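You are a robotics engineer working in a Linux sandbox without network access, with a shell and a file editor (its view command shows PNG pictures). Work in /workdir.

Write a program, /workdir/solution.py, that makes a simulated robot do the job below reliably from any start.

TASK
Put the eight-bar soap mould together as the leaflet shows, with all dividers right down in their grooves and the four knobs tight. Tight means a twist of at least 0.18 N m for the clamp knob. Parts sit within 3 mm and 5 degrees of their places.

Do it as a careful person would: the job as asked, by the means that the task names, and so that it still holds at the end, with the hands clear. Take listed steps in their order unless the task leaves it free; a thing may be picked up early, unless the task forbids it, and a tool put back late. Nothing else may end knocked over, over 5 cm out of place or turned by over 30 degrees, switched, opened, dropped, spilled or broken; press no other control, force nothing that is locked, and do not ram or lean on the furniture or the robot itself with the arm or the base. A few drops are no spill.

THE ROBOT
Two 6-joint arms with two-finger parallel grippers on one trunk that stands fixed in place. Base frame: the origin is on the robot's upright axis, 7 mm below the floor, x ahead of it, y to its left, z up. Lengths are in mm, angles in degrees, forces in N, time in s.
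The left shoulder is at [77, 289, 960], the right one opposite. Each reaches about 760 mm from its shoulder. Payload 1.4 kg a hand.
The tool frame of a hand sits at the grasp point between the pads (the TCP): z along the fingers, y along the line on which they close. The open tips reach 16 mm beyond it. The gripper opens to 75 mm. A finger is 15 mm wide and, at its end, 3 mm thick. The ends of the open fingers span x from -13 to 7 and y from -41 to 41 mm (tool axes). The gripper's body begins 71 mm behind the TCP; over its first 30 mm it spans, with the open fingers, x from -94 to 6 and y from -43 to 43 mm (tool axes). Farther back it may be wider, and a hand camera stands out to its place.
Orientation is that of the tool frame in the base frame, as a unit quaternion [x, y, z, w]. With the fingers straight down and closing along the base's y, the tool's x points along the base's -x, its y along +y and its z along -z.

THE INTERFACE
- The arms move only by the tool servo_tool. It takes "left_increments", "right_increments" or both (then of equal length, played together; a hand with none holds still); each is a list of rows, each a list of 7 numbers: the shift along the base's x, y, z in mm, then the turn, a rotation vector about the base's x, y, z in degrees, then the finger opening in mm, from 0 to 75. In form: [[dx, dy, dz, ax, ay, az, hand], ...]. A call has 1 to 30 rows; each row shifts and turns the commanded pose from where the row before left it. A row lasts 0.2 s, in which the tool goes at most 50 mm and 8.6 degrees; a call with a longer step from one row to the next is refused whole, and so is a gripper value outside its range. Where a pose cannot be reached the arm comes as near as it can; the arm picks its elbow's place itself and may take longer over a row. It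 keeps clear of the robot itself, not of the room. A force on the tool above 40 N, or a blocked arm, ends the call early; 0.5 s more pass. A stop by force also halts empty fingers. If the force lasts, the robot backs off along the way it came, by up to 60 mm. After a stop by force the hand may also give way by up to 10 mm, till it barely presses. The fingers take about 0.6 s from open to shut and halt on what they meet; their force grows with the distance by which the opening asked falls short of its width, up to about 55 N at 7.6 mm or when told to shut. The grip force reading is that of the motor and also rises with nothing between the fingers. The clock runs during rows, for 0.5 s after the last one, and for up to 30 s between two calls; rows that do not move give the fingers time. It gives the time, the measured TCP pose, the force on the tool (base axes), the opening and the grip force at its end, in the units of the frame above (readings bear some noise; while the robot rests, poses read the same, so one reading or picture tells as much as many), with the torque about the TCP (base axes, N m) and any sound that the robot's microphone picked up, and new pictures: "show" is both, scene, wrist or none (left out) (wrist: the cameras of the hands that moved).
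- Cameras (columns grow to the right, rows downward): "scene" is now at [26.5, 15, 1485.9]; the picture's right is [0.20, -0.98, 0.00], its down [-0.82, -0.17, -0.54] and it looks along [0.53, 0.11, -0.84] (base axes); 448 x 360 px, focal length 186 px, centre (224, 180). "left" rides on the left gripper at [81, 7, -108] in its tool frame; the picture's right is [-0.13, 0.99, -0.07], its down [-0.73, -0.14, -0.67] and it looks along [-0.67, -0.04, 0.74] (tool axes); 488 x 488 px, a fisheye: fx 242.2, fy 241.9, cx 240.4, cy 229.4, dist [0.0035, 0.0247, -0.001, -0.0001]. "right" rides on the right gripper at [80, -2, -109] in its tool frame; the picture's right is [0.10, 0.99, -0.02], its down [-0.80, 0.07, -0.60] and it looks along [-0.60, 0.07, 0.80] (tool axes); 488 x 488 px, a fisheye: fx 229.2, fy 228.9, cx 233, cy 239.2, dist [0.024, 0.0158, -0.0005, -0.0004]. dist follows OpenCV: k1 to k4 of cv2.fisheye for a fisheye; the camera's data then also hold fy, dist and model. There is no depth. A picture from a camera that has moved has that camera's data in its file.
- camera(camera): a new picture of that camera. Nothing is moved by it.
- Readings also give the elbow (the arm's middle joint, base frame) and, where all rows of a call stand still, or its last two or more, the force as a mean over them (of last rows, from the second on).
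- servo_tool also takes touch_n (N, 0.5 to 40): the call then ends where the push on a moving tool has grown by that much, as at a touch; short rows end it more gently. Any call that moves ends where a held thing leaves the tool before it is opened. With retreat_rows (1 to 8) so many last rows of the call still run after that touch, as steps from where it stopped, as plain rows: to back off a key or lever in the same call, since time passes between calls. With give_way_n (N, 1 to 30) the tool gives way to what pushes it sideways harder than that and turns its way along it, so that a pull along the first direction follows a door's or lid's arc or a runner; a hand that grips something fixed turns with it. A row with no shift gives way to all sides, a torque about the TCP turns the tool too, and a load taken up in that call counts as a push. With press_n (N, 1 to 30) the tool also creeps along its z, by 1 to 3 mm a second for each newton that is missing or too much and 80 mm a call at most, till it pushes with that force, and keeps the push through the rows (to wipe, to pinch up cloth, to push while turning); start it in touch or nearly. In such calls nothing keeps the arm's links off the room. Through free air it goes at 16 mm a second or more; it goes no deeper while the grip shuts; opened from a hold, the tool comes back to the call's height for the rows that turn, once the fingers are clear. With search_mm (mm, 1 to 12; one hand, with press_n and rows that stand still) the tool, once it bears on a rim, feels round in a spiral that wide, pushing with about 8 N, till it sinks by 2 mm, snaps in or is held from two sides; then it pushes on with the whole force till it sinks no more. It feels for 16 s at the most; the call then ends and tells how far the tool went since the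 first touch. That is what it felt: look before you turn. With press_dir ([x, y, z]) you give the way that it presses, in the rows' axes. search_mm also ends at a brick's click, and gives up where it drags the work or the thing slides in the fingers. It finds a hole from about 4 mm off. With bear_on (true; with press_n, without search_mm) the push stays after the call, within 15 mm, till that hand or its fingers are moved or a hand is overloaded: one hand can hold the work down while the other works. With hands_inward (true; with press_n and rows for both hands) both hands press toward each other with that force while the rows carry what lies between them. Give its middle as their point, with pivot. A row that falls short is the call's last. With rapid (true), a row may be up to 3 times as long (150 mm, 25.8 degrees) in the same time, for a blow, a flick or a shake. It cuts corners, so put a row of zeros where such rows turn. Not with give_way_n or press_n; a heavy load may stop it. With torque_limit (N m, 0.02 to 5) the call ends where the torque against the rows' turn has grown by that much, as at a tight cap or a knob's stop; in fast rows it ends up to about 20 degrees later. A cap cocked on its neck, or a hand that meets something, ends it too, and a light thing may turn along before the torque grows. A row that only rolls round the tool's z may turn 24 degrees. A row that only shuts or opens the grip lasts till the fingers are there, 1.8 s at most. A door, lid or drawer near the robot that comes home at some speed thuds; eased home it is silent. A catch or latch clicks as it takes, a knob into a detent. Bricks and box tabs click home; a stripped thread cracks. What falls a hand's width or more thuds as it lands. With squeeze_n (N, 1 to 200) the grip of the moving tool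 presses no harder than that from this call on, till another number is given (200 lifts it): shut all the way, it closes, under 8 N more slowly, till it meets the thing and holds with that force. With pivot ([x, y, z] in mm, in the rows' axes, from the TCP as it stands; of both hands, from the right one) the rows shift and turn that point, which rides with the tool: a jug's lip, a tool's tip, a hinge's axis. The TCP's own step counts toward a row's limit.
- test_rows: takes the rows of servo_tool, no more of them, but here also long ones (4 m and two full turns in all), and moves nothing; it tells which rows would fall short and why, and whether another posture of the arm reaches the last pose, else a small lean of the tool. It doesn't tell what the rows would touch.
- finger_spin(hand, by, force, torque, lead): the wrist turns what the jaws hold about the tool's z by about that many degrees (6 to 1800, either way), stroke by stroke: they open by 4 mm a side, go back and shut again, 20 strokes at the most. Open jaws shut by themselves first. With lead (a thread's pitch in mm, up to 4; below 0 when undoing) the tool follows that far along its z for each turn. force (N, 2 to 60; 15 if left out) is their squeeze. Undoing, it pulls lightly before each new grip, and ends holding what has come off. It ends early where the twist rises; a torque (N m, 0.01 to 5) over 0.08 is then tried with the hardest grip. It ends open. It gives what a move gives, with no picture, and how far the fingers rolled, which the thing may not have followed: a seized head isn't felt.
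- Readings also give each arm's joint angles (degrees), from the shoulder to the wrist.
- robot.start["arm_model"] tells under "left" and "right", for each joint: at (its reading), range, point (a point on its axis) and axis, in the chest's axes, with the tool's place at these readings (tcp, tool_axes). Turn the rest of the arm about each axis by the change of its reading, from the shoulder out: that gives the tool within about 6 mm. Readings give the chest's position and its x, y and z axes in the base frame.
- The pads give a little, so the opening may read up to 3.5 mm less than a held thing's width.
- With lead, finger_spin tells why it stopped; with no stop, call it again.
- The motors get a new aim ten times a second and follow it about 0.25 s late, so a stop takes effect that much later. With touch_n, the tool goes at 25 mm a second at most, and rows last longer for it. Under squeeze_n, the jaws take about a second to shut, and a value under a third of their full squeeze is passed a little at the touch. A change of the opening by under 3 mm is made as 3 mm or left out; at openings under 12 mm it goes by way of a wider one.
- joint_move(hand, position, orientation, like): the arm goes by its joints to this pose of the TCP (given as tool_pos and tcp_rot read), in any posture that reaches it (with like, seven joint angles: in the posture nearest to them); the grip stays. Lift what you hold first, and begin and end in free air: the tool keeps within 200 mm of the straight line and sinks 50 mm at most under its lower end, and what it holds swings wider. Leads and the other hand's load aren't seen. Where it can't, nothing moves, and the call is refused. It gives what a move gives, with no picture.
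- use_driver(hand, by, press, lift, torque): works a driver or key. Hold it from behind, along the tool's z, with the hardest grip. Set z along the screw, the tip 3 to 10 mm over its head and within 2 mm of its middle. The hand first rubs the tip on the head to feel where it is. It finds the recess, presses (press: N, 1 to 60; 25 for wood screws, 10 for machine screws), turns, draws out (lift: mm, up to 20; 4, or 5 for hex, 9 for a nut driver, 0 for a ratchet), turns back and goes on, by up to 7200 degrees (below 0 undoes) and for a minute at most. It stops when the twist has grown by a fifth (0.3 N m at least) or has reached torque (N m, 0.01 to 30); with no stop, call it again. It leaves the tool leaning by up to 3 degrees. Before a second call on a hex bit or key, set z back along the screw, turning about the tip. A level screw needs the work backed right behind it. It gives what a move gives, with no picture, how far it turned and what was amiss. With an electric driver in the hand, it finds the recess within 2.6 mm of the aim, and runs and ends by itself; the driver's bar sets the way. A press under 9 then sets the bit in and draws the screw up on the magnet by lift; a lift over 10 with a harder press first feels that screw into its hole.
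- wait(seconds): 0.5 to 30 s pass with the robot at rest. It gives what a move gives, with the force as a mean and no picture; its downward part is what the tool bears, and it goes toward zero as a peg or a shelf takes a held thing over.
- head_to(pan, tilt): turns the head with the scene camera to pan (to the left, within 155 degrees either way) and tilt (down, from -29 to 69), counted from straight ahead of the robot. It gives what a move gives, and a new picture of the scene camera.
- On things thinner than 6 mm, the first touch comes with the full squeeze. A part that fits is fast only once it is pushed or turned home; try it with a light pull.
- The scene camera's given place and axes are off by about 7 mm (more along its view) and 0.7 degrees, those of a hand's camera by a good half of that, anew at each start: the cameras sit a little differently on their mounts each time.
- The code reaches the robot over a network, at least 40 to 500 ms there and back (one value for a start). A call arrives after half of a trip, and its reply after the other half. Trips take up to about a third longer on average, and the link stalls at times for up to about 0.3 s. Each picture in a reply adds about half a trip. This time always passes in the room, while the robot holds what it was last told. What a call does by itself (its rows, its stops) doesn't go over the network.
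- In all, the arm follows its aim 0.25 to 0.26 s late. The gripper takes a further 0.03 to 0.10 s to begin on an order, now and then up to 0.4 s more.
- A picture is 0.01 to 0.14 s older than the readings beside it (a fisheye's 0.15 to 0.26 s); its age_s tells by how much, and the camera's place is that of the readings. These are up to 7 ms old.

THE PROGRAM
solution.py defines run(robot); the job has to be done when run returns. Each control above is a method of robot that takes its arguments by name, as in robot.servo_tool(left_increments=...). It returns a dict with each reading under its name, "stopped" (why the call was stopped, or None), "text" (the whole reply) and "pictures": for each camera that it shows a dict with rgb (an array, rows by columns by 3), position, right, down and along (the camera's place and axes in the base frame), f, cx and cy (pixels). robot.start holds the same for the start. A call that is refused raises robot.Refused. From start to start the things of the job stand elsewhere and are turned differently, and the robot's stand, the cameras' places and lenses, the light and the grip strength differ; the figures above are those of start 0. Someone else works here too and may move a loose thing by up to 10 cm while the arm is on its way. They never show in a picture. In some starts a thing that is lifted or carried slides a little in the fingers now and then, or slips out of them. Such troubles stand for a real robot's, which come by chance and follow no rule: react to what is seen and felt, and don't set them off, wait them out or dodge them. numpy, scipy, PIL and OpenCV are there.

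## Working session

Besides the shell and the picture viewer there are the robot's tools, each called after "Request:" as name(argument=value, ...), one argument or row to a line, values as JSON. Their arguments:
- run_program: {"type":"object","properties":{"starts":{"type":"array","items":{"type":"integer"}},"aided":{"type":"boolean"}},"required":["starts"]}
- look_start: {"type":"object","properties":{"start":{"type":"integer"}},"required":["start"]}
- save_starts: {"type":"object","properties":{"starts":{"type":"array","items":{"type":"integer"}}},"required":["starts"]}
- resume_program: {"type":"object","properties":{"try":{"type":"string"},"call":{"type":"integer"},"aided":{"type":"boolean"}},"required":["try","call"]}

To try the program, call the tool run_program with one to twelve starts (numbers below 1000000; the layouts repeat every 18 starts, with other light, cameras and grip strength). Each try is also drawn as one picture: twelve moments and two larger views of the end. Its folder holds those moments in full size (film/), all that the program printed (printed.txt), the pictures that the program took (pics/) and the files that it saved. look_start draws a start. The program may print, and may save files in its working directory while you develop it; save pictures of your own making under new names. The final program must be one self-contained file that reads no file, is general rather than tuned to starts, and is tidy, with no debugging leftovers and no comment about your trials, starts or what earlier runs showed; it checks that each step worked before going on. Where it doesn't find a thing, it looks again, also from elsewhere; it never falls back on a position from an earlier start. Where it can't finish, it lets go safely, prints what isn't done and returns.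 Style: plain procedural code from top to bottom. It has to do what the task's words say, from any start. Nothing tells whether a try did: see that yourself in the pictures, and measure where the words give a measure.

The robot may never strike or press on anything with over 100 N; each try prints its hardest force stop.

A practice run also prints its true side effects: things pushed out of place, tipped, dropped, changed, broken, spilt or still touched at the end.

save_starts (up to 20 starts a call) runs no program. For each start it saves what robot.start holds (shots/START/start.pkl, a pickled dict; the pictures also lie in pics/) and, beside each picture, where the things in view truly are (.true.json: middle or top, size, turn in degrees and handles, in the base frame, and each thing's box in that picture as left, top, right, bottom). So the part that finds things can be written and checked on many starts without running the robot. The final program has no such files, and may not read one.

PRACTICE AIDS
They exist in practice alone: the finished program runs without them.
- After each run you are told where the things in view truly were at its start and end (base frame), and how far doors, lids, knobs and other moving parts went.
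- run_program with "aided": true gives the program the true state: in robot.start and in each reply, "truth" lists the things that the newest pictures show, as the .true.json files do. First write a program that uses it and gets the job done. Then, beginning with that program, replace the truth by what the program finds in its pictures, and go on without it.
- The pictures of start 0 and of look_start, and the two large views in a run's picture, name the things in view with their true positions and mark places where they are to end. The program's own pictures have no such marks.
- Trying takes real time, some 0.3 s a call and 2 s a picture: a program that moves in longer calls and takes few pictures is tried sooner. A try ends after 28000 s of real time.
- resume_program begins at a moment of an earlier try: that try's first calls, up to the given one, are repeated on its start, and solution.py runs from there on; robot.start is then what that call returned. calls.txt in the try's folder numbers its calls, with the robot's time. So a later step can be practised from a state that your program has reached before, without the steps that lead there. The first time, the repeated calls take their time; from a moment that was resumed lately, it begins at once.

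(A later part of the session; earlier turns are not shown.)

```bash
cd /workdir && cat src/e_motion.py src/g_plan.py
```

```text
# ---------------------------------------------------------------- keeping clear

def solids(without=()):
    """Boxes to keep clear of: the pose that leads into each one's axes, and its two corners."""
    found = [(np.eye(4), np.array([(-2000, -2000, 0), (2000, 2000, bench() if "base" in BODY else 800)])),
             (np.eye(4), np.array([(-300, -380, 850), (130, 380, 905)])),
             (np.eye(4), np.array([(-300, -60, 0), (70, 60, 1600)]))]
    for kind, T in layout(without).values():
        extra = np.array([[-12], [12]]) * (kind == "leaflet")
        found += [(inv(T), box * scale() + extra) for box in SHAPE[kind]["solids"]]
    return found


def clearance(middles, radii, boxes, most=40.0):
    """Least gap between the boxes and each set of balls (..., n, 3), counted up to most."""
    points = middles.reshape(-1, 3)
    radii = np.broadcast_to(radii, middles.shape[:-1]).ravel()
    gaps, floor = np.full(len(points), most), points[:, 2] - radii - most
    for back, (low, high) in boxes:
        rise = back[:3, 2]
        near = np.flatnonzero(floor < np.maximum(rise * low, rise * high).sum() - rise @ back[:3, 3])
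        beyond = np.abs(apply(back, points[near]) - (low + high) / 2) - (high - low) / 2
        inside = np.minimum(np.maximum(np.maximum(beyond[:, 0], beyond[:, 1]), beyond[:, 2]), 0)
        beyond = np.maximum(beyond, 0)
        gaps[near] = np.minimum(gaps[near], np.sqrt(np.einsum("ij,ij->i", beyond, beyond)) + inside - radii[near])
    return gaps.reshape(middles.shape[:-1]).min(-1)


def ball_gap(middles, radii, other_middles, other_radii):
    """Least gap between each set of balls (..., n, 3) and one other set."""
    square = (np.sum(middles ** 2, -1)[..., None] + np.sum(other_middles ** 2, -1) - 2 * middles @ other_middles.T)
    return ((np.sqrt(np.abs(square)) - other_radii).min(-1) - radii).min(-1)


def thing_balls(name):
    """Middles, in its own axes, and radii of balls that fill a thing."""
    half = half_size(name)
    radius = min(half.min(), 6.0)
    rows = [np.linspace(radius - h, h - radius, 1 + int(np.ceil((h - radius) / 4))) for h in half]
    middles = np.array(list(itertools.product(*rows)))
    return middles, np.full(len(middles), radius)


def load_of(hand):
    return next((name for name, body in BODY.items() if body["parent"] == hand), None)


def path_clearance(hand, path):
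    """Least gap of an arm and its load to all else, in each posture."""
    middles, radii = arm_balls(hand, path, max(ARM[hand]["width"], ARM[hand]["opening"]))
    middles, radii = np.delete(middles, np.s_[-13:-10], -2), np.delete(radii, np.s_[-13:-10])
    load = load_of(hand)
    if load:
        carried, carried_radii = thing_balls(load)
        middles = np.concatenate([middles, apply(tool(hand, path) @ inv(tool(hand)) @ place(load), carried)], -2)
        radii = np.r_[radii, carried_radii]
    return np.minimum(clearance(middles, radii, solids([load])), ball_gap(middles, radii, *arm_balls(OTHER[hand])) - 10)


# ---------------------------------------------------------------- moving
# The joints stick: each one trails its command by a lag that is learnt for both directions and added to it.

FIRST_LAG = np.array([[-0.35, -1.4, -0.7, -0.7, -0.6, -0.5], [0.35, 0.8, 0.7, 0.7, 0.6, 0.5]]) * DEG
STIFFNESS = np.array([80, 80, 80, 11, 11, 11.0])  # N m a radian


def read_joints(hand, reply):
    return inverse(hand, pose(reply[f"{hand}_tool_pos"], Rotation.from_quat(reply[f"{hand}_tcp_rot"]).as_rotvec()))[0]


def wake(robot):
    ROBOT.update(robot=robot, reply=robot.start)
    for hand, arm in ARM.items():
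        read_arm_build(hand, robot.start)
        q, width = read_joints(hand, robot.start), robot.start[f"{hand}_grip_width"]
        arm.update(read=q, command=q, sent=forward(hand, q), way=np.zeros(6), lag=FIRST_LAG.copy(),
                   droop=FIRST_LAG.mean(0), width=width, opening=min(width, 75.0),
                   mount=inv(forward(hand, q)) @ picture_pose(robot.start["pictures"][hand]))


def order(control, **arguments):
    """Call one of the robot's controls and take in its readings."""
    reply = ROBOT["reply"] = getattr(ROBOT["robot"], control)(**arguments)
    for hand in HANDS:
        note_joints(hand, read_joints(hand, reply))
        ARM[hand]["width"] = reply[f"{hand}_grip_width"]
    return reply


def send(hand, commands, **options):
    """Run through joint commands, one a row. Tells whether all of them ran."""
    arm, rows = ARM[hand], []
    units, pace = np.array([1, 1, 1, DEG, DEG, DEG]), 3 if options.get("rapid") else 1
    for command in commands:
        step = gap(arm["sent"], forward(hand, command)) / units
        parts = 1 + int(max(norm(step[:3]) / 48, norm(step[3:]) / 8.4) / pace)
        step = np.round(step / parts, 1)
        rows += [[*map(float, step), float(arm["opening"])]] * parts
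        arm.update(command=command, sent=nudge(arm["sent"], step * parts * units))
    for first in range(0, len(rows), 30):
        reply = order("servo_tool", **{f"{hand}_increments": rows[first:first + 30]}, **options)
        stopped = reply["stopped"] or "out of reach" in reply["text"]
        if stopped:
            arm.update(command=arm["read"], sent=forward(hand, arm["read"]))
        if load_of(hand) and not still_holds(hand):
            raise Trouble(f"the {load_of(hand)} slipped out of the fingers")
        if stopped:
            return False
    return True


def still_holds(hand):
    return ARM[hand]["width"] > 0.4 * ARM[hand]["held width"]


def bend_for(hand, q, force):
    """By how much the commands must lead the joints for the tool to push with that force."""
    frames = arm_frames(hand, q)
    points, axes = joint_lines(hand, frames)
    return np.cross(axes, frames[-1][..., None, :3, 3] - points) @ np.asarray(force, float) / 1000 / STIFFNESS


def follow(hand, path, extra=0.0, **options):
    """Go through true joint angles, one set a row, and come to rest. extra is added to the commands."""
    arm = ARM[hand]
    last, way = joints(hand), arm["way"]
    lead = np.clip(arm["command"] - arm["read"], *arm["lag"])
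    commands = []
    for q in path:
        moving, rising = np.abs(q - last) > 0.12 * DEG, q > last
        moving |= (q - last) * way > 0
        way = np.where(moving, np.where(rising, 1, -1), way)
        lead = np.where(moving, np.where(rising, arm["lag"][1], arm["lag"][0]), lead)
        last = np.where(moving, q, last)
        commands.append(last - joint_error(hand, last - MEAN[SLOT[hand, "offset"]], way) + lead)
    commands = np.array(commands) + extra
    return send(hand, [*commands, commands[-1]], **options)


def tremble(hand, path, sizes, extra=0.0):
    """Go through true joint angles with a tremor, of these sizes against the lag, that keeps the joints free."""
    arm = ARM[hand]
    swing = np.diff(FIRST_LAG, axis=0)[0] / 2 * [RNG.choice((-1, 1)), 1, -1, 1, RNG.choice((-1, 1)), 1]
    middle = path - joint_error(hand, path - MEAN[SLOT[hand, "offset"]], 0) + arm["droop"] + extra
    done = send(hand, [*(middle + np.outer(sizes * (-1.0) ** np.arange(len(path)), swing)), middle[-1]])
    arm["way"] = np.zeros(6)
    slot = SLOT[hand, "wobble"]
    COV[slot, slot] += np.diag(0.25 * MEAN[SLOT[hand, "play"]] ** 2)
    return done


def ease_to(hand, T):
    """Bring the tool to a pose close by with a fading tremor, and learn from what is left."""
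    q = postures(hand, [T])
    tremble(hand, np.repeat(q, 10, 0), np.linspace(1.8, 0.4, 10))
    ARM[hand]["droop"] += 0.6 * np.clip(q[0] - joints(hand), -DEG, DEG)


def learn_lag(hand, step):
    """After a free move that ended with this step of the joints."""
    arm = ARM[hand]
    for joint in np.flatnonzero(np.abs(step) > 0.4 * DEG):
        side = int(step[joint] > 0)
        miss = arm["command"][joint] - arm["read"][joint] - arm["lag"][side, joint]
        arm["lag"][side, joint] += 0.3 * np.clip(miss, -0.5 * DEG, 0.5 * DEG)


def eased(rows):
    """Shares of the way for a move that would take so many rows at full speed, with a soft start and stop."""
    speeds = np.ones(int(rows) + 3)
    speeds[:2] *= (0.25, 0.7)
    speeds[-3:] *= (0.75, 0.4, 0.12)
    return np.cumsum(speeds) / speeds.sum()


def postures(hand, poses):
    """Joint angles for tool poses, kept within the joints' limits."""
    limits = ARM[hand]["limits"] + MEAN[SLOT[hand, "offset"]][:, None]
    q, room = reach(hand, np.array(poses))
    if room.min() < -3 * DEG:
        raise Trouble("the arm does not reach that far")
    return np.clip(q, limits[:, 0] + 1.3 * DEG, limits[:, 1] - 1.3 * DEG)


def glide(hand, T, speed=15.0, free=True):
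    """Move the tool along a straight line, by speed mm a row."""
    start = tool(hand)
    step = gap(start, T)
    shares = eased(max(norm(step[:3]), 200 * norm(step[3:])) / speed)
    path = postures(hand, [nudge(start, step * share) for share in shares])
    done = follow(hand, path)
    if done and free:
        learn_lag(hand, path[-1] - path[-3])
    return done


def lift(hand, height, speed=12.0):
    """Go straight up by height, or as far as the arm can."""
    start = tool(hand)
    heights = np.linspace(0, height, 12)[1:]
    within = np.cumprod(reach(hand, np.array([shift(z=h) @ start for h in heights]))[1] > -DEG).sum()
    return glide(hand, shift(z=heights[max(within - 1, 0)]) @ start, speed)


def sweep(hand, a, b):
    """Rows that a move by the joints takes at full speed."""
    poses = forward(hand, np.linspace(a, b, 5))
    steps = np.array([gap(*pair) for pair in zip(poses, poses[1:])])
    return 4 * max(norm(steps[:, :3]).max() / 42, norm(steps[:, 3:]).max() / (7.8 * DEG))


def route(hand, goal):
    """Postures by which the arm gets to goal with the best gap to everything."""
    start = joints(hand)
    limits = ARM[hand]["limits"] + MEAN[SLOT[hand, "offset"]][:, None]
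    ends = path_clearance(hand, np.array([start, goal]))
    rise = np.array([0, -1, 0.3, 0.3, 0, 0]) * DEG
    detours = [[]] + [via for k in (6, 12, 20, 30)
                      for via in ([(start + goal) / 2 + k * rise], [start + k * rise, goal + k * rise])]
    detours += [[end + RNG.uniform(0, 35) * rise + RNG.normal(size=6) * 15 * DEG for end in (start, goal)]
                for _ in range(40)]
    best = (-np.inf, None)
    for detour in detours:
        stops = [start, *(np.clip(q, limits[:, 0] + 4 * DEG, limits[:, 1] - 4 * DEG) for q in detour), goal]
        path = np.vstack([np.linspace(a, b, 3 + int(3 * sweep(hand, a, b))) for a, b in zip(stops, stops[1:])])
        wanted = np.minimum(22, np.minimum(ends[0] + 60 * norm(path - start), ends[1] + 60 * norm(path - goal)) - 2)
        spare = (path_clearance(hand, path) - wanted).min()
        if spare > best[0]:
            best = (spare, stops)
        if spare >= 0:
            break
    if best[0] < -12:
        raise Trouble("there is no clear way for the arm")
    return best[1]


def travel(hand, goal):
    """Go by the joints to a posture, round whatever is in the way."""
    stops = route(hand, goal)
    for a, b in zip(stops, stops[1:]):
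        if not follow(hand, a + np.outer(eased(sweep(hand, a, b)), b - a)):
            raise Trouble("the arm was stopped on its way")


def park(hand, aside=0.0):
    goal = reach(hand, hand_pose((245, 470 * SIGN[hand], 990), 30 * DEG * SIGN[hand], 10 * DEG))[0]
    goal[0] += aside * SIGN[hand]
    if np.abs(goal - joints(hand)).max() > 8 * DEG:
        travel(hand, goal)


def trim(hand, T, within, span=15.0, tries=3):
    """Correct the tool till points span mm ahead and behind are level with T's to within so many mm."""
    probes = [(-span, 0, 20), (span, 0, 20)]
    for attempt in range(tries + 1):
        miss = norm((apply(tool(hand), probes) - apply(T, probes)) * [1, 1, 0.4]).max()
        if miss < within or attempt == tries:
            return miss
        ease_to(hand, T)


def set_fingers(hand, opening, **options):
    ARM[hand]["opening"] = float(np.clip(opening, 0, 75))
    send(hand, [ARM[hand]["command"]] * 2, **options)


def relax(hand):
    """Stop pushing."""
    follow(hand, [joints(hand)])


def back_off(hand):
    """Get a hand clear of whatever it is close to: upward, or back along its fingers."""
    relax(hand)
    if path_clearance(hand, joints(hand)[None])[0] > 20:
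        return
    if not load_of(hand):
        set_fingers(hand, ARM[hand]["width"] + 12)
    start = tool(hand)
    ways = [UP, unit(UP - start[:3, 2]), -start[:3, 2]]
    paths = [reach(hand, np.array([pose(way * length) @ start for length in range(10, 61, 10)])) for way in ways]
    best = np.argmax([path_clearance(hand, q).mean() + 500 * min(room.min(), 0) for q, room in paths] + 8 * UP[::-1])
    glide(hand, pose(60 * ways[best]) @ start, 8, free=False)


def snapshot_of(camera):
    return make_view(camera, ROBOT["robot"].camera(camera=camera)["pictures"][camera])


def look(camera):
    """Take a picture and learn from it."""
    return study(snapshot_of(camera))
# ---------------------------------------------------------------- choosing hands and grips

def make_seats():
    """Where each part belongs on the base, in the leaflet's order."""
    def seat(x, y, z, degrees):
        return pose((x, y, z), (0, 0, degrees * DEG))

    return {"side": [seat(0, -90, 32.5, 0), seat(0, 90, 32.5, 180)],
            "end board": [seat(113.4, 0, 32.5, 90), seat(-113.4, 0, 32.5, -90)],
            "long divider": [seat(0, 0, 32.2, 0)],
            "cross divider": [seat(x, 0, 32.2, 90) for x in (-54.7, 0, 54.7)],
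            "bar": [seat(x, 0, 60, 90) for x in (-128.6, 128.6)],
            "knob": [seat(x, y, 74, 0) for x, y, _ in STUDS]}


SEATS = make_seats()
ENTRY = {"side": 69, "end board": 45, "long divider": 45, "cross divider": 45, "bar": 24, "knob": 14}  # over the seat
WEIGHT = {"side": 1.4, "end board": 0.6, "long divider": 0.4, "cross divider": 0.3, "bar": 0.9, "knob": 0.1}  # about N


def seat_pose(seat, base=None):
    scaled = seat.copy()
    scaled[:3, 3] *= scale()
    return (place("base") if base is None else base) @ scaled


def twins(kind):
    """The turns that leave a part looking the same."""
    if kind == "knob":
        return spin(2, np.arange(24) * 15 * DEG)
    axes = {"side": [1], "end board": [1], "bar": [0, 1, 2]}.get(kind, [2])
    return np.array([np.eye(4)] + [spin(axis, np.pi) for axis in axes])


def grips(kind, all_faces):
    """Tool poses in a part's axes from which it can be held, and how awkward each one is."""
    half = SHAPE[kind]["half"] * scale()
    faces, places, yaws, leans = [0, 180, 90, -90], np.linspace(-0.75, 0.75, 11) * half[0], [0, 180], range(-16, 41, 8)
    if kind == "knob":
        faces, places, yaws = faces[:2], [0], [0, 90, 180, 270] if all_faces else yaws
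        leans = range(-56, 57, 8) if all_faces else range(-24, 41, 8)
    poses, costs = [], []
    for roll in faces if all_faces else faces[:1]:
        height = half[1 if roll % 180 else 2]
        deepest = min(26 * scale(), 2 * height - (4 if kind == "knob" else 1))
        depths = [deepest, 15] if deepest > 20 else [deepest, 8] if deepest > 12 else [deepest]
        for depth, x, yaw, lean in itertools.product(depths, places, np.radians(yaws), np.radians(leans)):
            tips = 16 * np.cos(lean) + max(6 * np.sin(lean), -4 * np.sin(lean))
            poses.append(spin(0, roll * DEG) @ hand_pose((x, 0, height - depth + tips), yaw, lean))
            costs.append((WEIGHT[kind] * x / 45) ** 2 + abs(x) / 100 + lean ** 2 + 1.5 * (depth < deepest))
    ends = apply(inv(np.array(poses)), half * [(-1, 0, 1), (1, 0, 1)])
    unseen = np.any(ends[..., 0] - 81 > 0.15 * (ends[..., 2] + 108), 1)
    return np.array(poses), np.array(costs) + 0.7 * unseen * (kind in ("end board", "cross divider"))


def grip_width(kind, grip):
    half = SHAPE[kind]["half"] * scale()
    return 2 * half[np.argmax(np.abs(grip[..., :3, 1]), -1) * (kind != "knob")]


def strain(hand, poses, rise=0.0):
    """How near the joints come to their limits at these tool poses and rise mm above them; inf: out of reach."""
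    room = np.minimum(reach(hand, poses)[1], reach(hand, shift(z=rise) @ poses)[1]) / DEG
    return np.where(room > 3, (np.maximum(14 - room, 0) / 8) ** 2, np.inf)


def finger_room(poses, openings, boxes):
    """Least gap between the boxes and a hand at each pose and opening."""
    middles = HAND_BALLS[:, :3] + np.multiply.outer(openings / 2, np.outer(HAND_BALLS[:, 4], (0, 1, 0)))
    radii = HAND_BALLS[:, 3] + np.clip(HAND_BALLS[:, 3] - 8, 0, 4)
    return clearance(apply(poses, middles), radii, boxes, 6.0)


def access(hand, name, spots, held, rise, slack=4.0):
    """Cost of each grip on the part at each spot, coming from above with slack mm beside each finger."""
    poses = spots[:, None] @ held
    cost = np.where(poses[..., 2, 2] < -0.7, strain(hand, poses, rise), np.inf)
    able = np.isfinite(cost)
    if able.any():
        openings = np.broadcast_to(grip_width(BODY[name]["kind"], held), able.shape)[able] + 2 * slack
        boxes = solids([name])
        room = finger_room(shift(z=3) @ poses[able], openings, boxes)
        cost[able] += np.where(room > -3.5, 0.3 * np.maximum(3 - room, 0) ** 2, np.inf)
    return cost


def resting_spots(name):
    """Poses on the mould at which a part may be stood down for a new grip."""
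    kind = BODY[name]["kind"]
    if "divider" in kind:
        return np.zeros((0, 4, 4))
    floor = {"bar": 55, "knob": 65}.get(kind, LINER[2])
    across = (-128.6, 128.6) if kind == "knob" else (-55, 0, 55)
    spots = np.array([seat_pose(pose((x, y, floor + SHAPE[kind]["half"][2]), (0, 0, yaw * DEG)))
                      for x in across for y in (-35, 35) for yaw in range(0, 360, 20)])
    middles, radii = thing_balls(name)
    return spots[clearance(apply(shift(z=8) @ spots, middles), radii, solids([name])) > 6]


def meeting_spots(all_faces):
    """Poses over the mould at which a part may pass from hand to hand."""
    rolls = range(0, 360, 45) if all_faces else [0]
    return np.array([shift(x, y, bench() + z) @ spin(2, yaw * DEG) @ spin(0, roll * DEG)
                     for x, y, z in ((350, 0, 170), (420, 0, 170), (380, 70, 170), (380, -70, 170), (370, 0, 240))
                     for yaw in range(0, 360, 30) for roll in rolls])


def hands_apart(kind, held):
    """For each pair of grips, the gap between two hands that hold the part so."""
    bulk = HAND_BALLS[(HAND_BALLS[:, 3] > 12) & (np.abs(HAND_BALLS[:, 1]) != 10), :4]
    tips = [(x, y, z, 1) for x, z in ((0, 12), (-8, 0)) for y in (-17, 17)] if kind == "knob" else [(0, 0, 8, 12), (-10, 0, -12, 20)]
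    bulk = np.vstack([bulk, tips, [(-15, 0, -40, 28), (-45, 0, -45, 28), (-72, 0, -58, 24)]])
    middles, radii = np.float32(apply(held, bulk[:, :3])), np.float32(bulk[:, 3])
    return np.array([ball_gap(middles, radii, one, radii) for one in middles])


def reach_cost(base, holds):
    """How hard the seats are to reach with the base at that pose, given the grips for each kind."""
    total = 0.0
    for kind, (held, awkward) in holds.items():
        for seat in SEATS[kind]:
            poses = (seat_pose(seat, base) @ twins(kind))[:, None] @ held
            upright = poses[..., 2, 2] < -0.7
            costs = [strain(hand, poses[upright], ENTRY[kind] * scale() + 20) for hand in HANDS]
            if kind == "knob":
                total += 0.5 / (0.02 + np.isfinite(costs).mean(1).max())
            else:
                total += min(30, (costs + np.broadcast_to(awkward, upright.shape)[upright]).min())
    return total


def better_stand():
    """Where to draw the base so that the arms reach all of it; None if it is well placed."""
    base = place("base")
    holds = {kind: tuple(part[::3] for part in grips(kind, False)) for kind in ("side", "end board", "bar", "knob")}
    rim = np.vstack([frame_points(*(half_size("base")[:2] - 4)), lattice((-1, 1), (-1, 1), [0]) * (half_size("base") - 4)])
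    boxes = solids(family("base"))[1:]
    least = min(clearance(apply(base, rim), 4, boxes), 4)
    best, lowest = None, reach_cost(base, holds) - 8
    for x, y, degrees in itertools.product(range(0, -91, -15), (-20, 0, 20), (-16, -8, 0, 8, 16)):
        way = np.array([nudge(base, share * np.array([x, y, 0, 0, 0, degrees * DEG])) for share in (0.3, 0.65, 1)])
        cost = (x * x + y * y) / 30 ** 2 + (degrees / 10) ** 2
        if cost < lowest and clearance(apply(way, rim), 4, boxes).min() >= least - 1:
            cost += reach_cost(way[-1], holds)
            if cost < lowest:
                best, lowest = way[-1], cost
    return best


def seating_cost(hand, name, goals, held):
    """Cost of putting a part in its seat, for each of its twin poses there and each grip."""
    kind = BODY[name]["kind"]
    cost = access(hand, name, goals, held, ENTRY[kind] * scale() + 14, 5.0)
    if kind == "knob":
        for side in (-1, 1):
            cost += strain(hand, (goals @ spin(2, side * 35 * DEG))[:, None] @ held)
    return cost


def next_step(name, seats, whim, detours):
    """The next thing to do to get a part to one of the seats, with the cost of the whole way.

    whim adds chance to the choice of grips; with detours the part may be stood down or handed over on its way.
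    """
    kind, holder = BODY[name]["kind"], BODY[name]["parent"]
    now = place(name) @ twins(kind)
    upward = tool(holder)[:3, 2] * -1 if holder in HANDS else UP
    set_place(name, now[np.argmax(now[:, :3, 2] @ upward - 1e-3 * np.arange(len(now)))], holder)
    all_faces = place(name)[:3, 2] @ upward < 0.5
    held, awkward = grips(kind, all_faces)
    awkward += whim * RNG.random(len(held))
    if holder in HANDS:
        held, awkward = np.concatenate([held, [inv(place(name)) @ tool(holder)]]), np.r_[awkward, 50]
    goals = np.concatenate([seat_pose(seat) @ twins(kind) for seat in seats])
    starts = place(name) @ (twins(kind) if kind == "knob" else np.eye(4)[None])
    taking = {hand: access(hand, name, starts, held, 50) + awkward for hand in HANDS if holder not in HANDS}

    to_go, steps = {}, {}
    for hand in HANDS:
        cost = seating_cost(hand, name, goals, held)
        to_go[hand], steps[hand] = cost.min(0), [dict(do="seat", spot=goals[i]) for i in cost.argmin(0)]

    def first_step():
        if holder in HANDS:
            return dict(steps[holder][-1], hand=holder, cost=to_go[holder][-1])
        hand = min(HANDS, key=lambda h: (taking[h] + to_go[h]).min())
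        total = taking[hand] + to_go[hand]
        i, j = np.unravel_index(total.argmin(), total.shape)
        return dict(do="take", hand=hand, grip=inv(place(name)) @ starts[i] @ held[j], cost=total[i, j],
                    then=steps[hand][j])

    def improve(hand, cost, step_for):
        for j in np.flatnonzero(cost < to_go[hand]):
            to_go[hand][j], steps[hand][j] = cost[j], step_for(j)

    if not detours:
        return first_step()
    rests, meetings = resting_spots(name), meeting_spots(all_faces)
    resting = {hand: access(hand, name, rests, held, 70) for hand in HANDS}
    meeting = {hand: strain(hand, meetings[:, None] @ held) + strain(hand, meetings[:, None] @ held @ shift(z=-45))
               for hand in HANDS}
    apart = hands_apart(kind, held)
    crowding = np.where(apart > 10, (np.maximum(25 - apart, 0) / 10) ** 2, np.inf)
    for _ in range(3):
        for hand in HANDS:
            if len(rests):
                onward = np.min([(resting[h] + awkward + to_go[h]).min(1) for h in HANDS], 0)
                cost = resting[hand] + onward[:, None] + 5
                improve(hand, cost.min(0), lambda j: dict(do="rest", spot=rests[cost[:, j].argmin()]))
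            for spot, mine, theirs in zip(meetings, meeting[hand], meeting[OTHER[hand]] + awkward + to_go[OTHER[hand]]):
                able = np.flatnonzero(np.isfinite(theirs))
                if len(able) and np.isfinite(mine).any():
                    cost = crowding[:, able] + theirs[able]
                    improve(hand, mine + cost.min(1) + 5,
                            lambda j: dict(do="pass", spot=spot, grip=held[able[cost[j].argmin()]]))
    return first_step()
```

```bash
cd /workdir && cat src/h_skills.py src/i_job.py
```

```text
# ---------------------------------------------------------------- taking and putting

BASE_MOVED = "the base is not where it was"
TIGHT = 0.3  # N m


def hover(hand, T, height):
    """Travel to a pose that far over T, or as high over it as the arm gets."""
    q, room = reach(hand, np.array([shift(z=h) @ T for h in np.linspace(height, 0, 10)]))
    if room.max() < 0:
        raise Trouble("the arm does not reach that far")
    travel(hand, q[np.argmax(room >= min(room.max(), 3 * DEG))])


def look_at_part(hand, name, doubt):
    """Look at a loose part that may be off by doubt; it counts as lost if it is not there."""
    kind = BODY[name]["kind"]
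    loosen(name, np.multiply(doubt, [0.6, 1, 0.1, 0.5, 1, 5] if kind == "knob" else 1))
    view = look(hand)
    if not shows(view, name):
        lose(name)
        raise Trouble(f"the {kind} is not where it was")
    return view


def look_at_base(hand):
    view = look(hand)
    if not shows(view, "base"):
        loosen("base", [6, 6, 0.3, 0.03, 0.03, 2])
        if not shows(study(view), "base"):
            raise Trouble(BASE_MOVED)
    return view


def look_at_load(hand, slip=1.0):
    """Look at the held part, which may have slid in the fingers by about slip mm and degrees."""
    name = load_of(hand)
    loosen(name, slip * np.array([1, 0.1, 0.3 if BODY[name]["kind"] == "knob" else 1, 0.1, 1, 0.1]), tool(hand))
    view = look(hand)
    for doubt in (4, 12):
        if not shows(view, name):
            loosen(name, [doubt, 0.3, doubt, 0.5, doubt, 0.5], tool(hand))
            match(view, [name], name, 0.5)
    if not shows(view, name):
        inspect_load(hand)
    return view


def inspect_load(hand):
    """Look at a held part from the side, with the other hand's camera."""
    name, other = load_of(hand), OTHER[hand]
    for attempt in range(3):
        T = place(name)
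        across = tool(hand)[:3, 1] * np.sign(tool(hand)[:3, 1] @ (ARM[other]["root"] - T[:3, 3]))
        toward = unit((ARM[other]["root"] - T[:3, 3]) * [1, 1, 0])
        seen = shows(look_from(other, T[:3, 3], 110 * across + 120 * toward + (130 + 40 * attempt) * UP), name)
        if seen:
            break
        loosen(name, [10, 0.5, 8, 1, 20, 1], tool(hand))
    park(other)
    if not seen:
        set_down(hand)
        raise Trouble(f"the {name} does not sit in the fingers as it should")


def shut_on(hand, name):
    """Close the fingers on a part; it then lies square between them."""
    width = float(grip_width(BODY[name]["kind"], inv(place(name)) @ tool(hand)))
    set_fingers(hand, 0, squeeze_n=14)
    set_fingers(hand, 0)
    set_fingers(hand, 0, squeeze_n=200)
    if not max(width - 4.5, 1.0) < ARM[hand]["width"] < width + 2.5:
        raise Trouble(f"the fingers did not close on the {name}")
    ARM[hand]["held width"] = ARM[hand]["width"]
    attach(name, hand)
    loosen(name, [1, 4, 0.7, 4, 1.5, 4], tool(hand))
    square_up(hand, name)


def square_up(hand, name):
    """Learn that a held part lies flat against the pads."""
    T = inv(tool(hand)) @ place(name)
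    turn = spin(2, np.arctan2(-T[1, 0], T[1, 1]) if BODY[name]["kind"] == "knob" else 0)
    T = T @ turn
    axis = np.argmax(np.abs(T[1, :3]))
    square = nudge(T, np.r_[0, -T[1, 3], 0, np.cross(T[:3, axis] * np.sign(T[1, axis]), (0, 1, 0))])
    doubt = np.array([np.inf] * 3 + [0.7] * 3)
    doubt[axis], doubt[3 + axis] = 0.7, np.inf
    set_place(name, place(name) @ turn, hand)
    assume(name, tool(hand) @ square, hand, doubt)
    set_place(name, place(name) @ inv(turn), hand)


def take(name, hand, grip):
    """Pick a part up."""
    kind = BODY[name]["kind"]
    park(OTHER[hand])
    ARM[hand]["opening"] = 75.0
    hover(hand, place(name) @ grip, 75)
    view = look_at_part(hand, name, [5, 3, 2, 1.5, 0.5, 1.5])
    check_way_round(view, name)
    T, width = place(name) @ grip, float(grip_width(kind, grip))
    slacks = np.array([8.0, 6, 5, 4, 3, 2])
    room = finger_room(np.tile(shift(z=5) @ T, (6, 1, 1)), width + 2 * slacks, solids([name]))
    ARM[hand]["opening"] = width + 2 * slacks[np.argmax(np.minimum(room, slacks))]
    heights = apply(place(name), lattice((-1, 1), (-1, 1), (-1, 1)) * half_size(name))[:, 2]
    above = min(heights.max() + 26 - T[2, 3], 45)
    glide(hand, shift(z=above) @ T)
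    look_at_part(hand, name, [1, 1, 0.3, 0.3, 0.1, 0.5])
    T = place(name) @ grip
    trim(hand, shift(z=above - 2) @ T, 1.5)
    glide(hand, T, 5)
    trim(hand, T, 1.2, tries=1)
    if np.ptp(heights) < 8:
        q = np.repeat(postures(hand, [shift(z=-1) @ T]), 6, 0)
        tremble(hand, q, np.linspace(1.5, 0.5, 6), bend_for(hand, q, -2 * UP))
    elif tool(hand)[2, 3] - T[2, 3] > 0.2 * np.ptp(heights):
        ease_to(hand, shift(z=-1) @ T)
    shut_on(hand, name)
    lift(hand, 60, 8)
    look_at_load(hand)


def check_way_round(view, name):
    kind = BODY[name]["kind"]
    T, margin = right_way_round([view], kind, place(name), list(layout([name, *FURNISHINGS]).values()))
    if margin > 1.2 and T[:3, 2] @ place(name)[:3, 2] < 0:
        set_place(name, T, BODY[name]["parent"])
        raise Trouble(f"the {kind} is the other way round")


def tool_for(hand, name, T):
    """The tool pose that brings a held part to T."""
    return T @ inv(place(name)) @ tool(hand)


def let_go(hand, name, parent):
    relax(hand)
    attach(name, parent)
    set_fingers(hand, max(ARM[hand]["width"] + 10, 13))
    loosen(name, [1.5, 1.5, 2, 2, 1, 1])
    loosen("base", [1.5, 1.5, 0, 0, 0, 0.5])
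    lift(hand, 55)
    set_fingers(hand, 75)


def rest(hand, name, spot):
    """Stand a part down on the mould for a new grip."""
    on_base = inv(place("base")) @ spot
    hover(hand, tool_for(hand, name, spot), 95)
    look_at_load(hand, 2)
    glide(hand, tool_for(hand, name, shift(z=10) @ place("base") @ on_base))
    glide(hand, tool_for(hand, name, shift(z=-2.5) @ place("base") @ on_base), 3, free=False)
    let_go(hand, name, None)
    look(hand)


def set_down(hand):
    """Lower the load till something bears it, and let go."""
    name, start = load_of(hand), tool(hand)
    poses = np.array([shift(z=-depth) @ start for depth in np.arange(0, max(start[2, 3] - bench() - 18, 1), 5)])
    path, room = reach(hand, poses)
    follow(hand, path[:max(1, np.cumprod(room > 0).sum())], touch_n=6)
    let_go(hand, name, None)
    lose(name)


def hand_over(hand, name, spot, grip):
    """Pass a part to the other hand."""
    taker = OTHER[hand]
    travel(hand, postures(hand, [tool_for(hand, name, spot)])[0])
    look_at_load(hand, 2)
    ARM[taker]["opening"] = 75.0
    travel(taker, postures(taker, [place(name) @ grip @ shift(z=-45)])[0])
    look(taker)
    ARM[taker]["opening"] = min(float(grip_width(BODY[name]["kind"], grip)) + 18, 75)
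    glide(taker, place(name) @ grip, 6)
    trim(taker, place(name) @ grip, 1.5, tries=2)
    if norm(gap(tool(taker), place(name) @ grip)[:3]) > 8:
        raise Trouble("the hands did not meet")
    shut_on(taker, name)
    set_fingers(hand, ARM[hand]["width"] + 18)
    glide(hand, tool(hand) @ shift(z=-45), 8)
    park(hand)
    look_at_load(taker, 2)


def stud_grip(hand, tip, move):
    """The best tool pose for holding a stud while the base makes that move, and its cost."""
    out = tip - ARM[hand]["root"]
    angles = lattice(np.arange(-40, 41, 20) * DEG, np.arange(0, 41, 8) * DEG, [0])
    poses = np.array([hand_pose(tip - 14 * UP, np.arctan2(out[1], out[0]) / 2 + yaw, lean) for yaw, lean, _ in angles])
    cost = strain(hand, poses, 50) + strain(hand, move @ poses, 50) + np.sum(angles ** 2, 1)
    cost[ball_gap(*arm_balls(hand, reach(hand, poses)[0], 30), *arm_balls(OTHER[hand])) < 25] = np.inf
    return poses[cost.argmin()], cost.min()


def draw_base(goal):
    """Slide the base to goal by its two nearest studs, one in each hand."""
    move = goal @ inv(place("base"))
    tips = apply(place("base"), STUDS * scale())
    near = sorted(np.argsort(tips[:, 0])[:2], key=lambda i: -tips[i, 1])
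    holds, leads = {}, {}
    for hand in HANDS:
        park(hand)
    for hand, i in zip(HANDS, near):
        T, cost = stud_grip(hand, tips[i], move)
        if np.isfinite(cost):
            on_base = inv(place("base")) @ T
            ARM[hand]["opening"] = 30.0
            hover(hand, T, 50)
            look_at_base(hand)
            glide(hand, place("base") @ on_base, 8)
            trim(hand, place("base") @ on_base, 2.0, tries=1)
            set_fingers(hand, 0)
            set_fingers(hand, 0)
            if ARM[hand]["width"] < 2:
                raise Trouble("the fingers did not close on a stud")
            holds[hand] = inv(place("base")) @ tool(hand)
            leads[hand] = bend_for(hand, joints(hand), 2.5 * unit(gap(T, move @ T)[:3]))
    start = place("base")
    step = gap(start, move @ start)
    for share in eased((norm(step[:3]) + 150 * norm(step[3:])) / 9):
        for hand, hold in holds.items():
            q = postures(hand, [nudge(start, step * share) @ hold])[0]
            follow(hand, [(joints(hand) + q) / 2, q], leads[hand])
            leads[hand] = np.clip(leads[hand] + 0.6 * (q - joints(hand)), -10 * DEG, 10 * DEG)
    for hand, hold in holds.items():
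        relax(hand)
        set_fingers(hand, 30)
    set_place("base", move @ start, None)
    loosen("base", [10, 10, 0.3, 0.03, 0.03, 4])
    for hand in holds:
        lift(hand, 50)
        park(hand)
    find_base_again()


# ---------------------------------------------------------------- seating parts

def line_up(hand, name, goal, within):
    """Bring a held part to goal(), by the pictures."""
    ends = half_size(name) * [(-1, 0, -1), (1, 0, -1)]
    for attempt in range(5):
        ease_to(hand, tool_for(hand, name, goal()))
        if attempt % 2 == 0:
            look_at_load(hand, 0.4)
        if norm((apply(place(name), ends) - apply(goal(), ends)) * [1, 1, 0.3]).max() < within:
            break


def feel_down(hand, name, T, top, bottom, size, force=0.0, rows=29):
    """Lower a held part from top to bottom mm over T, trembling and circling by up to size mm."""
    k = np.arange(1, rows + 1)
    swell = size * np.minimum(k / (0.7 * rows), 1) * np.minimum((rows - k) / 3, 1)
    phase = k * 0.55 + RNG.uniform(0, 2 * np.pi)
    twist = np.sin(k * 0.95) * 0.6 / max(half_size(name)[0], 80)
    steps = np.c_[0.7 * np.sin(phase), np.cos(phase), 0 * k, 0 * k, 0 * k, twist] * swell[:, None]
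    grip = inv(place(name)) @ tool(hand)
    path = postures(hand, [shift(z=z) @ T @ pose(step[:3], step[3:]) @ grip
                           for z, step in zip(np.linspace(top, bottom, rows), steps)])
    push = bend_for(hand, path, -force * UP) * np.minimum(2 * k / rows, 1)[:, None]
    tremble(hand, path, 1.3 * np.minimum((rows + 1 - k) / 4, 1), push)


def misfit(name, seat):
    """How far each end of a part is from its seat on the base: sideways, and upward."""
    goals, T = seat_pose(seat) @ twins(BODY[name]["kind"]), place(name)
    goal = goals[np.argmax(np.einsum("nij,ij->n", goals[:, :3, :3], T[:3, :3]))]
    ends = half_size(name) * [(-1, 0, 0), (1, 0, 0)] * (BODY[name]["kind"] != "knob")
    miss = apply(T, ends) - apply(goal, ends)
    return norm(miss[:, :2]), miss[:, 2]


def seat_part(hand, name, spot):
    """Put a held part onto its studs or into its grooves, and push it home."""
    kind = BODY[name]["kind"]
    on_base, entry = inv(place("base")) @ spot, ENTRY[kind] * scale()
    number = int(np.argmin([norm((seat_pose(seat) - spot)[:3, 3]) for seat in SEATS[kind]]))
    seat = SEATS[kind][number]

    def over(height):
        return shift(z=height) @ place("base") @ on_base

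    def entered():
        if misfit(name, seat)[1].mean() < entry - 3 and kind != "knob":
            look_at_load(hand)
        return misfit(name, seat)[1].max() < entry - 3.5

    hover(hand, tool_for(hand, name, over(entry + 12)), 35)
    loosen("base", [1, 1, 0, 0, 0, 0.3])
    if not shows(look_at_load(hand, 2), "base"):
        look_at_base(hand)
    for attempt in range(4):
        glide(hand, tool_for(hand, name, over(entry + 8)), 8)
        if attempt == 2:
            loosen(name, [5, 0.3, 3, 0.5, 3, 0.5], tool(hand))
            inspect_load(hand)
        line_up(hand, name, lambda: over(entry + 6), 1.3)
        feel_down(hand, name, over(entry), 3, -8, 2.0)
        if entered():
            break
        feel_down(hand, name, over(entry), -5, -8, 3.5)
        if entered():
            break
        loosen("base", [1, 1, 0, 0, 0, 0.3])
    else:
        raise Trouble(f"the {kind} did not go in")
    if kind != "knob":
        feel_down(hand, name, over(0), entry - 8, -3, 0.5, rows=int(6 + entry / 4))
        for force in (5, 10, 16, 24):
            heights = misfit(name, seat)[1]
            if heights.mean() < 1.0 or np.ptp(heights) > 8:
                break
            feel_down(hand, name, over(0), heights.mean(), 0, 0.7, force, rows=12)
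            look_at_load(hand, 2)
    BODY[name]["seat"] = number
    let_go(hand, name, "base")


def press_on(name, end, force):
    """Press a seated part down with shut fingers, toward its end -1 or 1 or in between."""
    T = place(name)
    spot = T[:3, 3] + T[:3, 0] * end * 0.66 * half_size(name)[0] + half_size(name)[2] * UP
    angles = lattice(np.arange(0, 360, 15) * DEG, np.arange(0, 41, 8) * DEG, [0])
    poses = np.array([hand_pose(spot, heading(T) + yaw, lean) @ shift(-min(1 + 20 * lean, 4), 0, -16) for yaw, lean, _ in angles])
    cost = np.array([strain(hand, poses, 45) for hand in HANDS]) + 4 * angles[:, 1] ** 2 + np.cos(angles[:, 0]) ** 2
    cost[:, finger_room(shift(z=4) @ poses, np.zeros(len(poses)), solids([name])) < 2] = np.inf
    if np.isinf(cost.min()):
        raise Trouble(f"no hand can press the {name} down")
    i, j = np.unravel_index(cost.argmin(), cost.shape)
    hand, on_part = HANDS[i], inv(T) @ poses[j]
    park(OTHER[hand])
    ARM[hand]["opening"] = 0.0
    hover(hand, poses[j], 35)
    look_at_base(hand)
    T = place(name) @ on_part
    glide(hand, shift(z=7) @ T, 8)
    trim(hand, shift(z=5) @ T, 1.3)
    path = postures(hand, [shift(z=z) @ T for z in np.linspace(3, -3, 16)])
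    tremble(hand, path, np.linspace(1.3, 0.6, 16), bend_for(hand, path, -force * UP) * np.linspace(-0.4, 1.2, 16).clip(0, 1)[:, None])
    relax(hand)
    lift(hand, 50)
    set_fingers(hand, 75)
    loosen(name, [0.7, 0.5, 4, 0.5, 2, 0.3])
    loosen("base", [1.5, 1.5, 0, 0, 0, 0.5])
    return hand


def check_seated(hand, name):
    """See that a part is right down in its seat, and press it there if it is not."""
    kind = BODY[name]["kind"]
    seat = SEATS[kind][BODY[name]["seat"]]
    for force in (10, 16, 22, 28, 30, 30):
        seen = shows(look_at_base(hand), name)
        if not seen or misfit(name, seat)[1].max() > 1.0:
            loosen(name, [1.5, 1, 3, 1, 1.5, 0.5])
            seen = shows(look_from(hand, place(name)[:3, 3], RNG.normal(size=3) * 25 + (-90, 0, 190)), name)
        aside, heights = misfit(name, seat)
        if not seen or aside.max() > 3.5 or heights.max() > ENTRY[kind] * scale() - 2:
            break
        if heights.max() < 1.0:
            return
        hand = press_on(name, np.clip(heights[1] - heights[0], -1, 1), force)
    attach(name, None)
    raise Trouble(f"the {kind} is not in its seat")


# ---------------------------------------------------------------- the knobs

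def best_stroke(name, seat):
    """The hand and lean with which a knob can be turned farthest in one grip, and the headings from and to."""
    yaws, leans = np.arange(-300, 301, 6) * DEG, np.arange(0, 41, 5) * DEG
    best = (0.0,)
    for lean in leans:
        poses = np.array([knob_grip(seat, 3, yaw, lean) for yaw in yaws])
        clear = finger_room(shift(z=4) @ poses, np.full(len(yaws), 44.0), solids([name])) > 3
        for hand in HANDS:
            runs = ndimage.label(clear & (reach(hand, poses)[1] > 5 * DEG))[0]
            for run in ndimage.find_objects(runs):
                span = yaws[run]
                best = max(best, (np.ptp(span) * (1 - 0.6 * lean), hand, lean, span[-1], span[0]))
    if best[0] < 20 * DEG:
        raise Trouble("no hand can turn the knob")
    return best[1:]


def knob_grip(seat, height, yaw, lean):
    """The tool pose for gripping a knob that is height mm over its seat."""
    tips = 16 * np.cos(lean) + 6 * np.sin(lean)
    return hand_pose(seat_pose(seat)[:3, 3] + (height - 4.5 * scale() + tips) * UP, yaw, lean) @ shift(2 + 6 * np.sin(lean))


def tighten(name):
    """Screw a knob down, stroke by stroke with a light grip, till it resists; then tighten it with a firm grip."""
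    seat = SEATS["knob"][BODY[name]["seat"]]
    hand, lean, first, last = best_stroke(name, seat)
    height = 5.0

    def turn(to, speed, **options):
        T = tool(hand)
        middle = (first + last) / 2
        yaw = middle + (np.arctan2(-T[0, 1], T[1, 1]) - middle + np.pi) % (2 * np.pi) - np.pi
        yaws = yaw + (to - yaw) * eased(abs(to - yaw) / (speed * DEG))
        return follow(hand, postures(hand, [knob_grip(seat, height, a, lean) for a in yaws]), rapid=True, **options)

    def grip_at(yaw, squeeze, check):
        set_fingers(hand, 32 * scale() + 12)
        turn(yaw, 20)
        if check:
            loosen(name, [0.5, 0.5, 1.5, 1, 1, 20])
            loosen("base", [1, 1, 0, 0, 0, 0.5])
            look_at_base(hand)
        trim(hand, knob_grip(seat, height, yaw, lean), 2.0, tries=1)
        set_fingers(hand, 0, squeeze_n=squeeze)
        if ARM[hand]["width"] > 32 * scale():
            set_fingers(hand, 0)
        if not 24 * scale() < ARM[hand]["width"] < 33 * scale():
            raise Trouble("the fingers did not close on the knob")

    def resisted(done):
        return not done and "torque" in ROBOT["reply"]["text"].split("stopped")[-1]

    park(OTHER[hand])
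    ARM[hand]["opening"] = 32 * scale() + 12
    hover(hand, knob_grip(seat, height, (first + last) / 2, lean), 35)
    seen = shows(look_at_base(hand), name)
    aside, heights = misfit(name, seat)
    if not seen or aside.max() > 4 or heights.max() > 11 * scale():
        attach(name, None)
        raise Trouble("the knob is not on its stud")
    glide(hand, knob_grip(seat, height, (first + last) / 2, lean), 8)
    for stroke in range(int(12 * 2 * np.pi / (first - last))):
        grip_at(first, 12, stroke % 4 == 0)
        height = max(height - (first - last) / (2 * np.pi), 0)
        if resisted(turn(last, 16, torque_limit=0.15)):
            grip_at((first + last) / 2 + 20 * DEG, 45, True)
            if resisted(turn((first + last) / 2 - 20 * DEG, 1.5, torque_limit=TIGHT)):
                break
    else:
        raise Trouble("the knob does not come tight")
    set_fingers(hand, 32 * scale() + 12, squeeze_n=200)
    lift(hand, 45)
# ---------------------------------------------------------------- the job

def seated(kind):
    return [name for name in NAMES[kind] if name in BODY and BODY[name]["parent"] == "base"]


def finished(kind):
    return sum(BODY[name].get("home", False) for name in seated(kind))


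def advance(kind, whim):
    """Do the next step toward getting one more part of a kind home."""
    for name in seated(kind):
        if not BODY[name].get("home"):
            if kind == "knob":
                tighten(name)
            else:
                check_seated(min(HANDS, key=lambda hand: norm((tool(hand) - place(name))[:3, 3])), name)
            BODY[name]["home"] = True
            return
    names = [name for name in map(load_of, HANDS) if name] or loose(kind)
    if not names or (missing(kind) and names == loose(kind)):
        return search_for(kind)
    seats = [seat for number, seat in enumerate(SEATS[kind]) if all(BODY[name]["seat"] != number for name in seated(kind))]
    steps = {name: next_step(name, seats, whim, False) for name in names}
    if min(step["cost"] for step in steps.values()) > 6:
        steps = {name: next_step(name, seats, whim, True) for name in names}
    name = min(steps, key=lambda key: steps[key]["cost"])
    step = steps[name]
    if np.isinf(step["cost"]):
        raise Trouble(f"there is no way to get a {kind} to its seat")
    if step["do"] == "take":
        take(name, step["hand"], step["grip"])
    elif step["do"] == "rest":
        rest(step["hand"], name, step["spot"])
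    elif step["do"] == "pass":
        hand_over(step["hand"], name, step["spot"], step["grip"])
    else:
        seat_part(step["hand"], name, step["spot"])


def recover(trouble):
    """Get both hands clear after a trouble, and take stock."""
    for hand in HANDS:
        name = load_of(hand)
        if name:
            order("wait", seconds=0.6)
            if not still_holds(hand):
                lose(name)
    for hand in sorted(HANDS, key=lambda hand: bool(load_of(hand))):
        back_off(hand)
    if str(trouble) == BASE_MOVED:
        find_base_again()


def persist(step, done, patience):
    """Repeat step(number of troubles so far) till done(), recovering from each trouble."""
    troubles, pending = 0, None
    while pending or not done():
        try:
            if pending:
                trouble, pending = pending, None
                recover(trouble)
            else:
                step(troubles)
        except (Trouble, ROBOT["robot"].Refused, ValueError) as trouble:
            print("Trouble:", trouble)
            troubles, pending = troubles + 1, trouble
            if troubles > patience:
                raise Trouble("too much went wrong") from trouble


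def run(robot):
    wake(robot)
    try:
        persist(lambda _: survey(), lambda: len(LAST_SEEN) == len(SEATS), 3)
        persist(lambda _: draw_base(better_stand()), lambda: better_stand() is None, 4)
        for kind in SEATS:
            persist(lambda troubles: advance(kind, min(troubles, 3)), lambda: finished(kind) == COUNT[kind], 8)
    except Trouble as trouble:
        print("Giving up:", trouble)
    for hand in HANDS:
        if load_of(hand):
            set_down(hand)
        back_off(hand)
        park(hand)
    for kind in SEATS:
        if finished(kind) < COUNT[kind]:
            print(f"Not done: {COUNT[kind] - finished(kind)} x {kind}")
```

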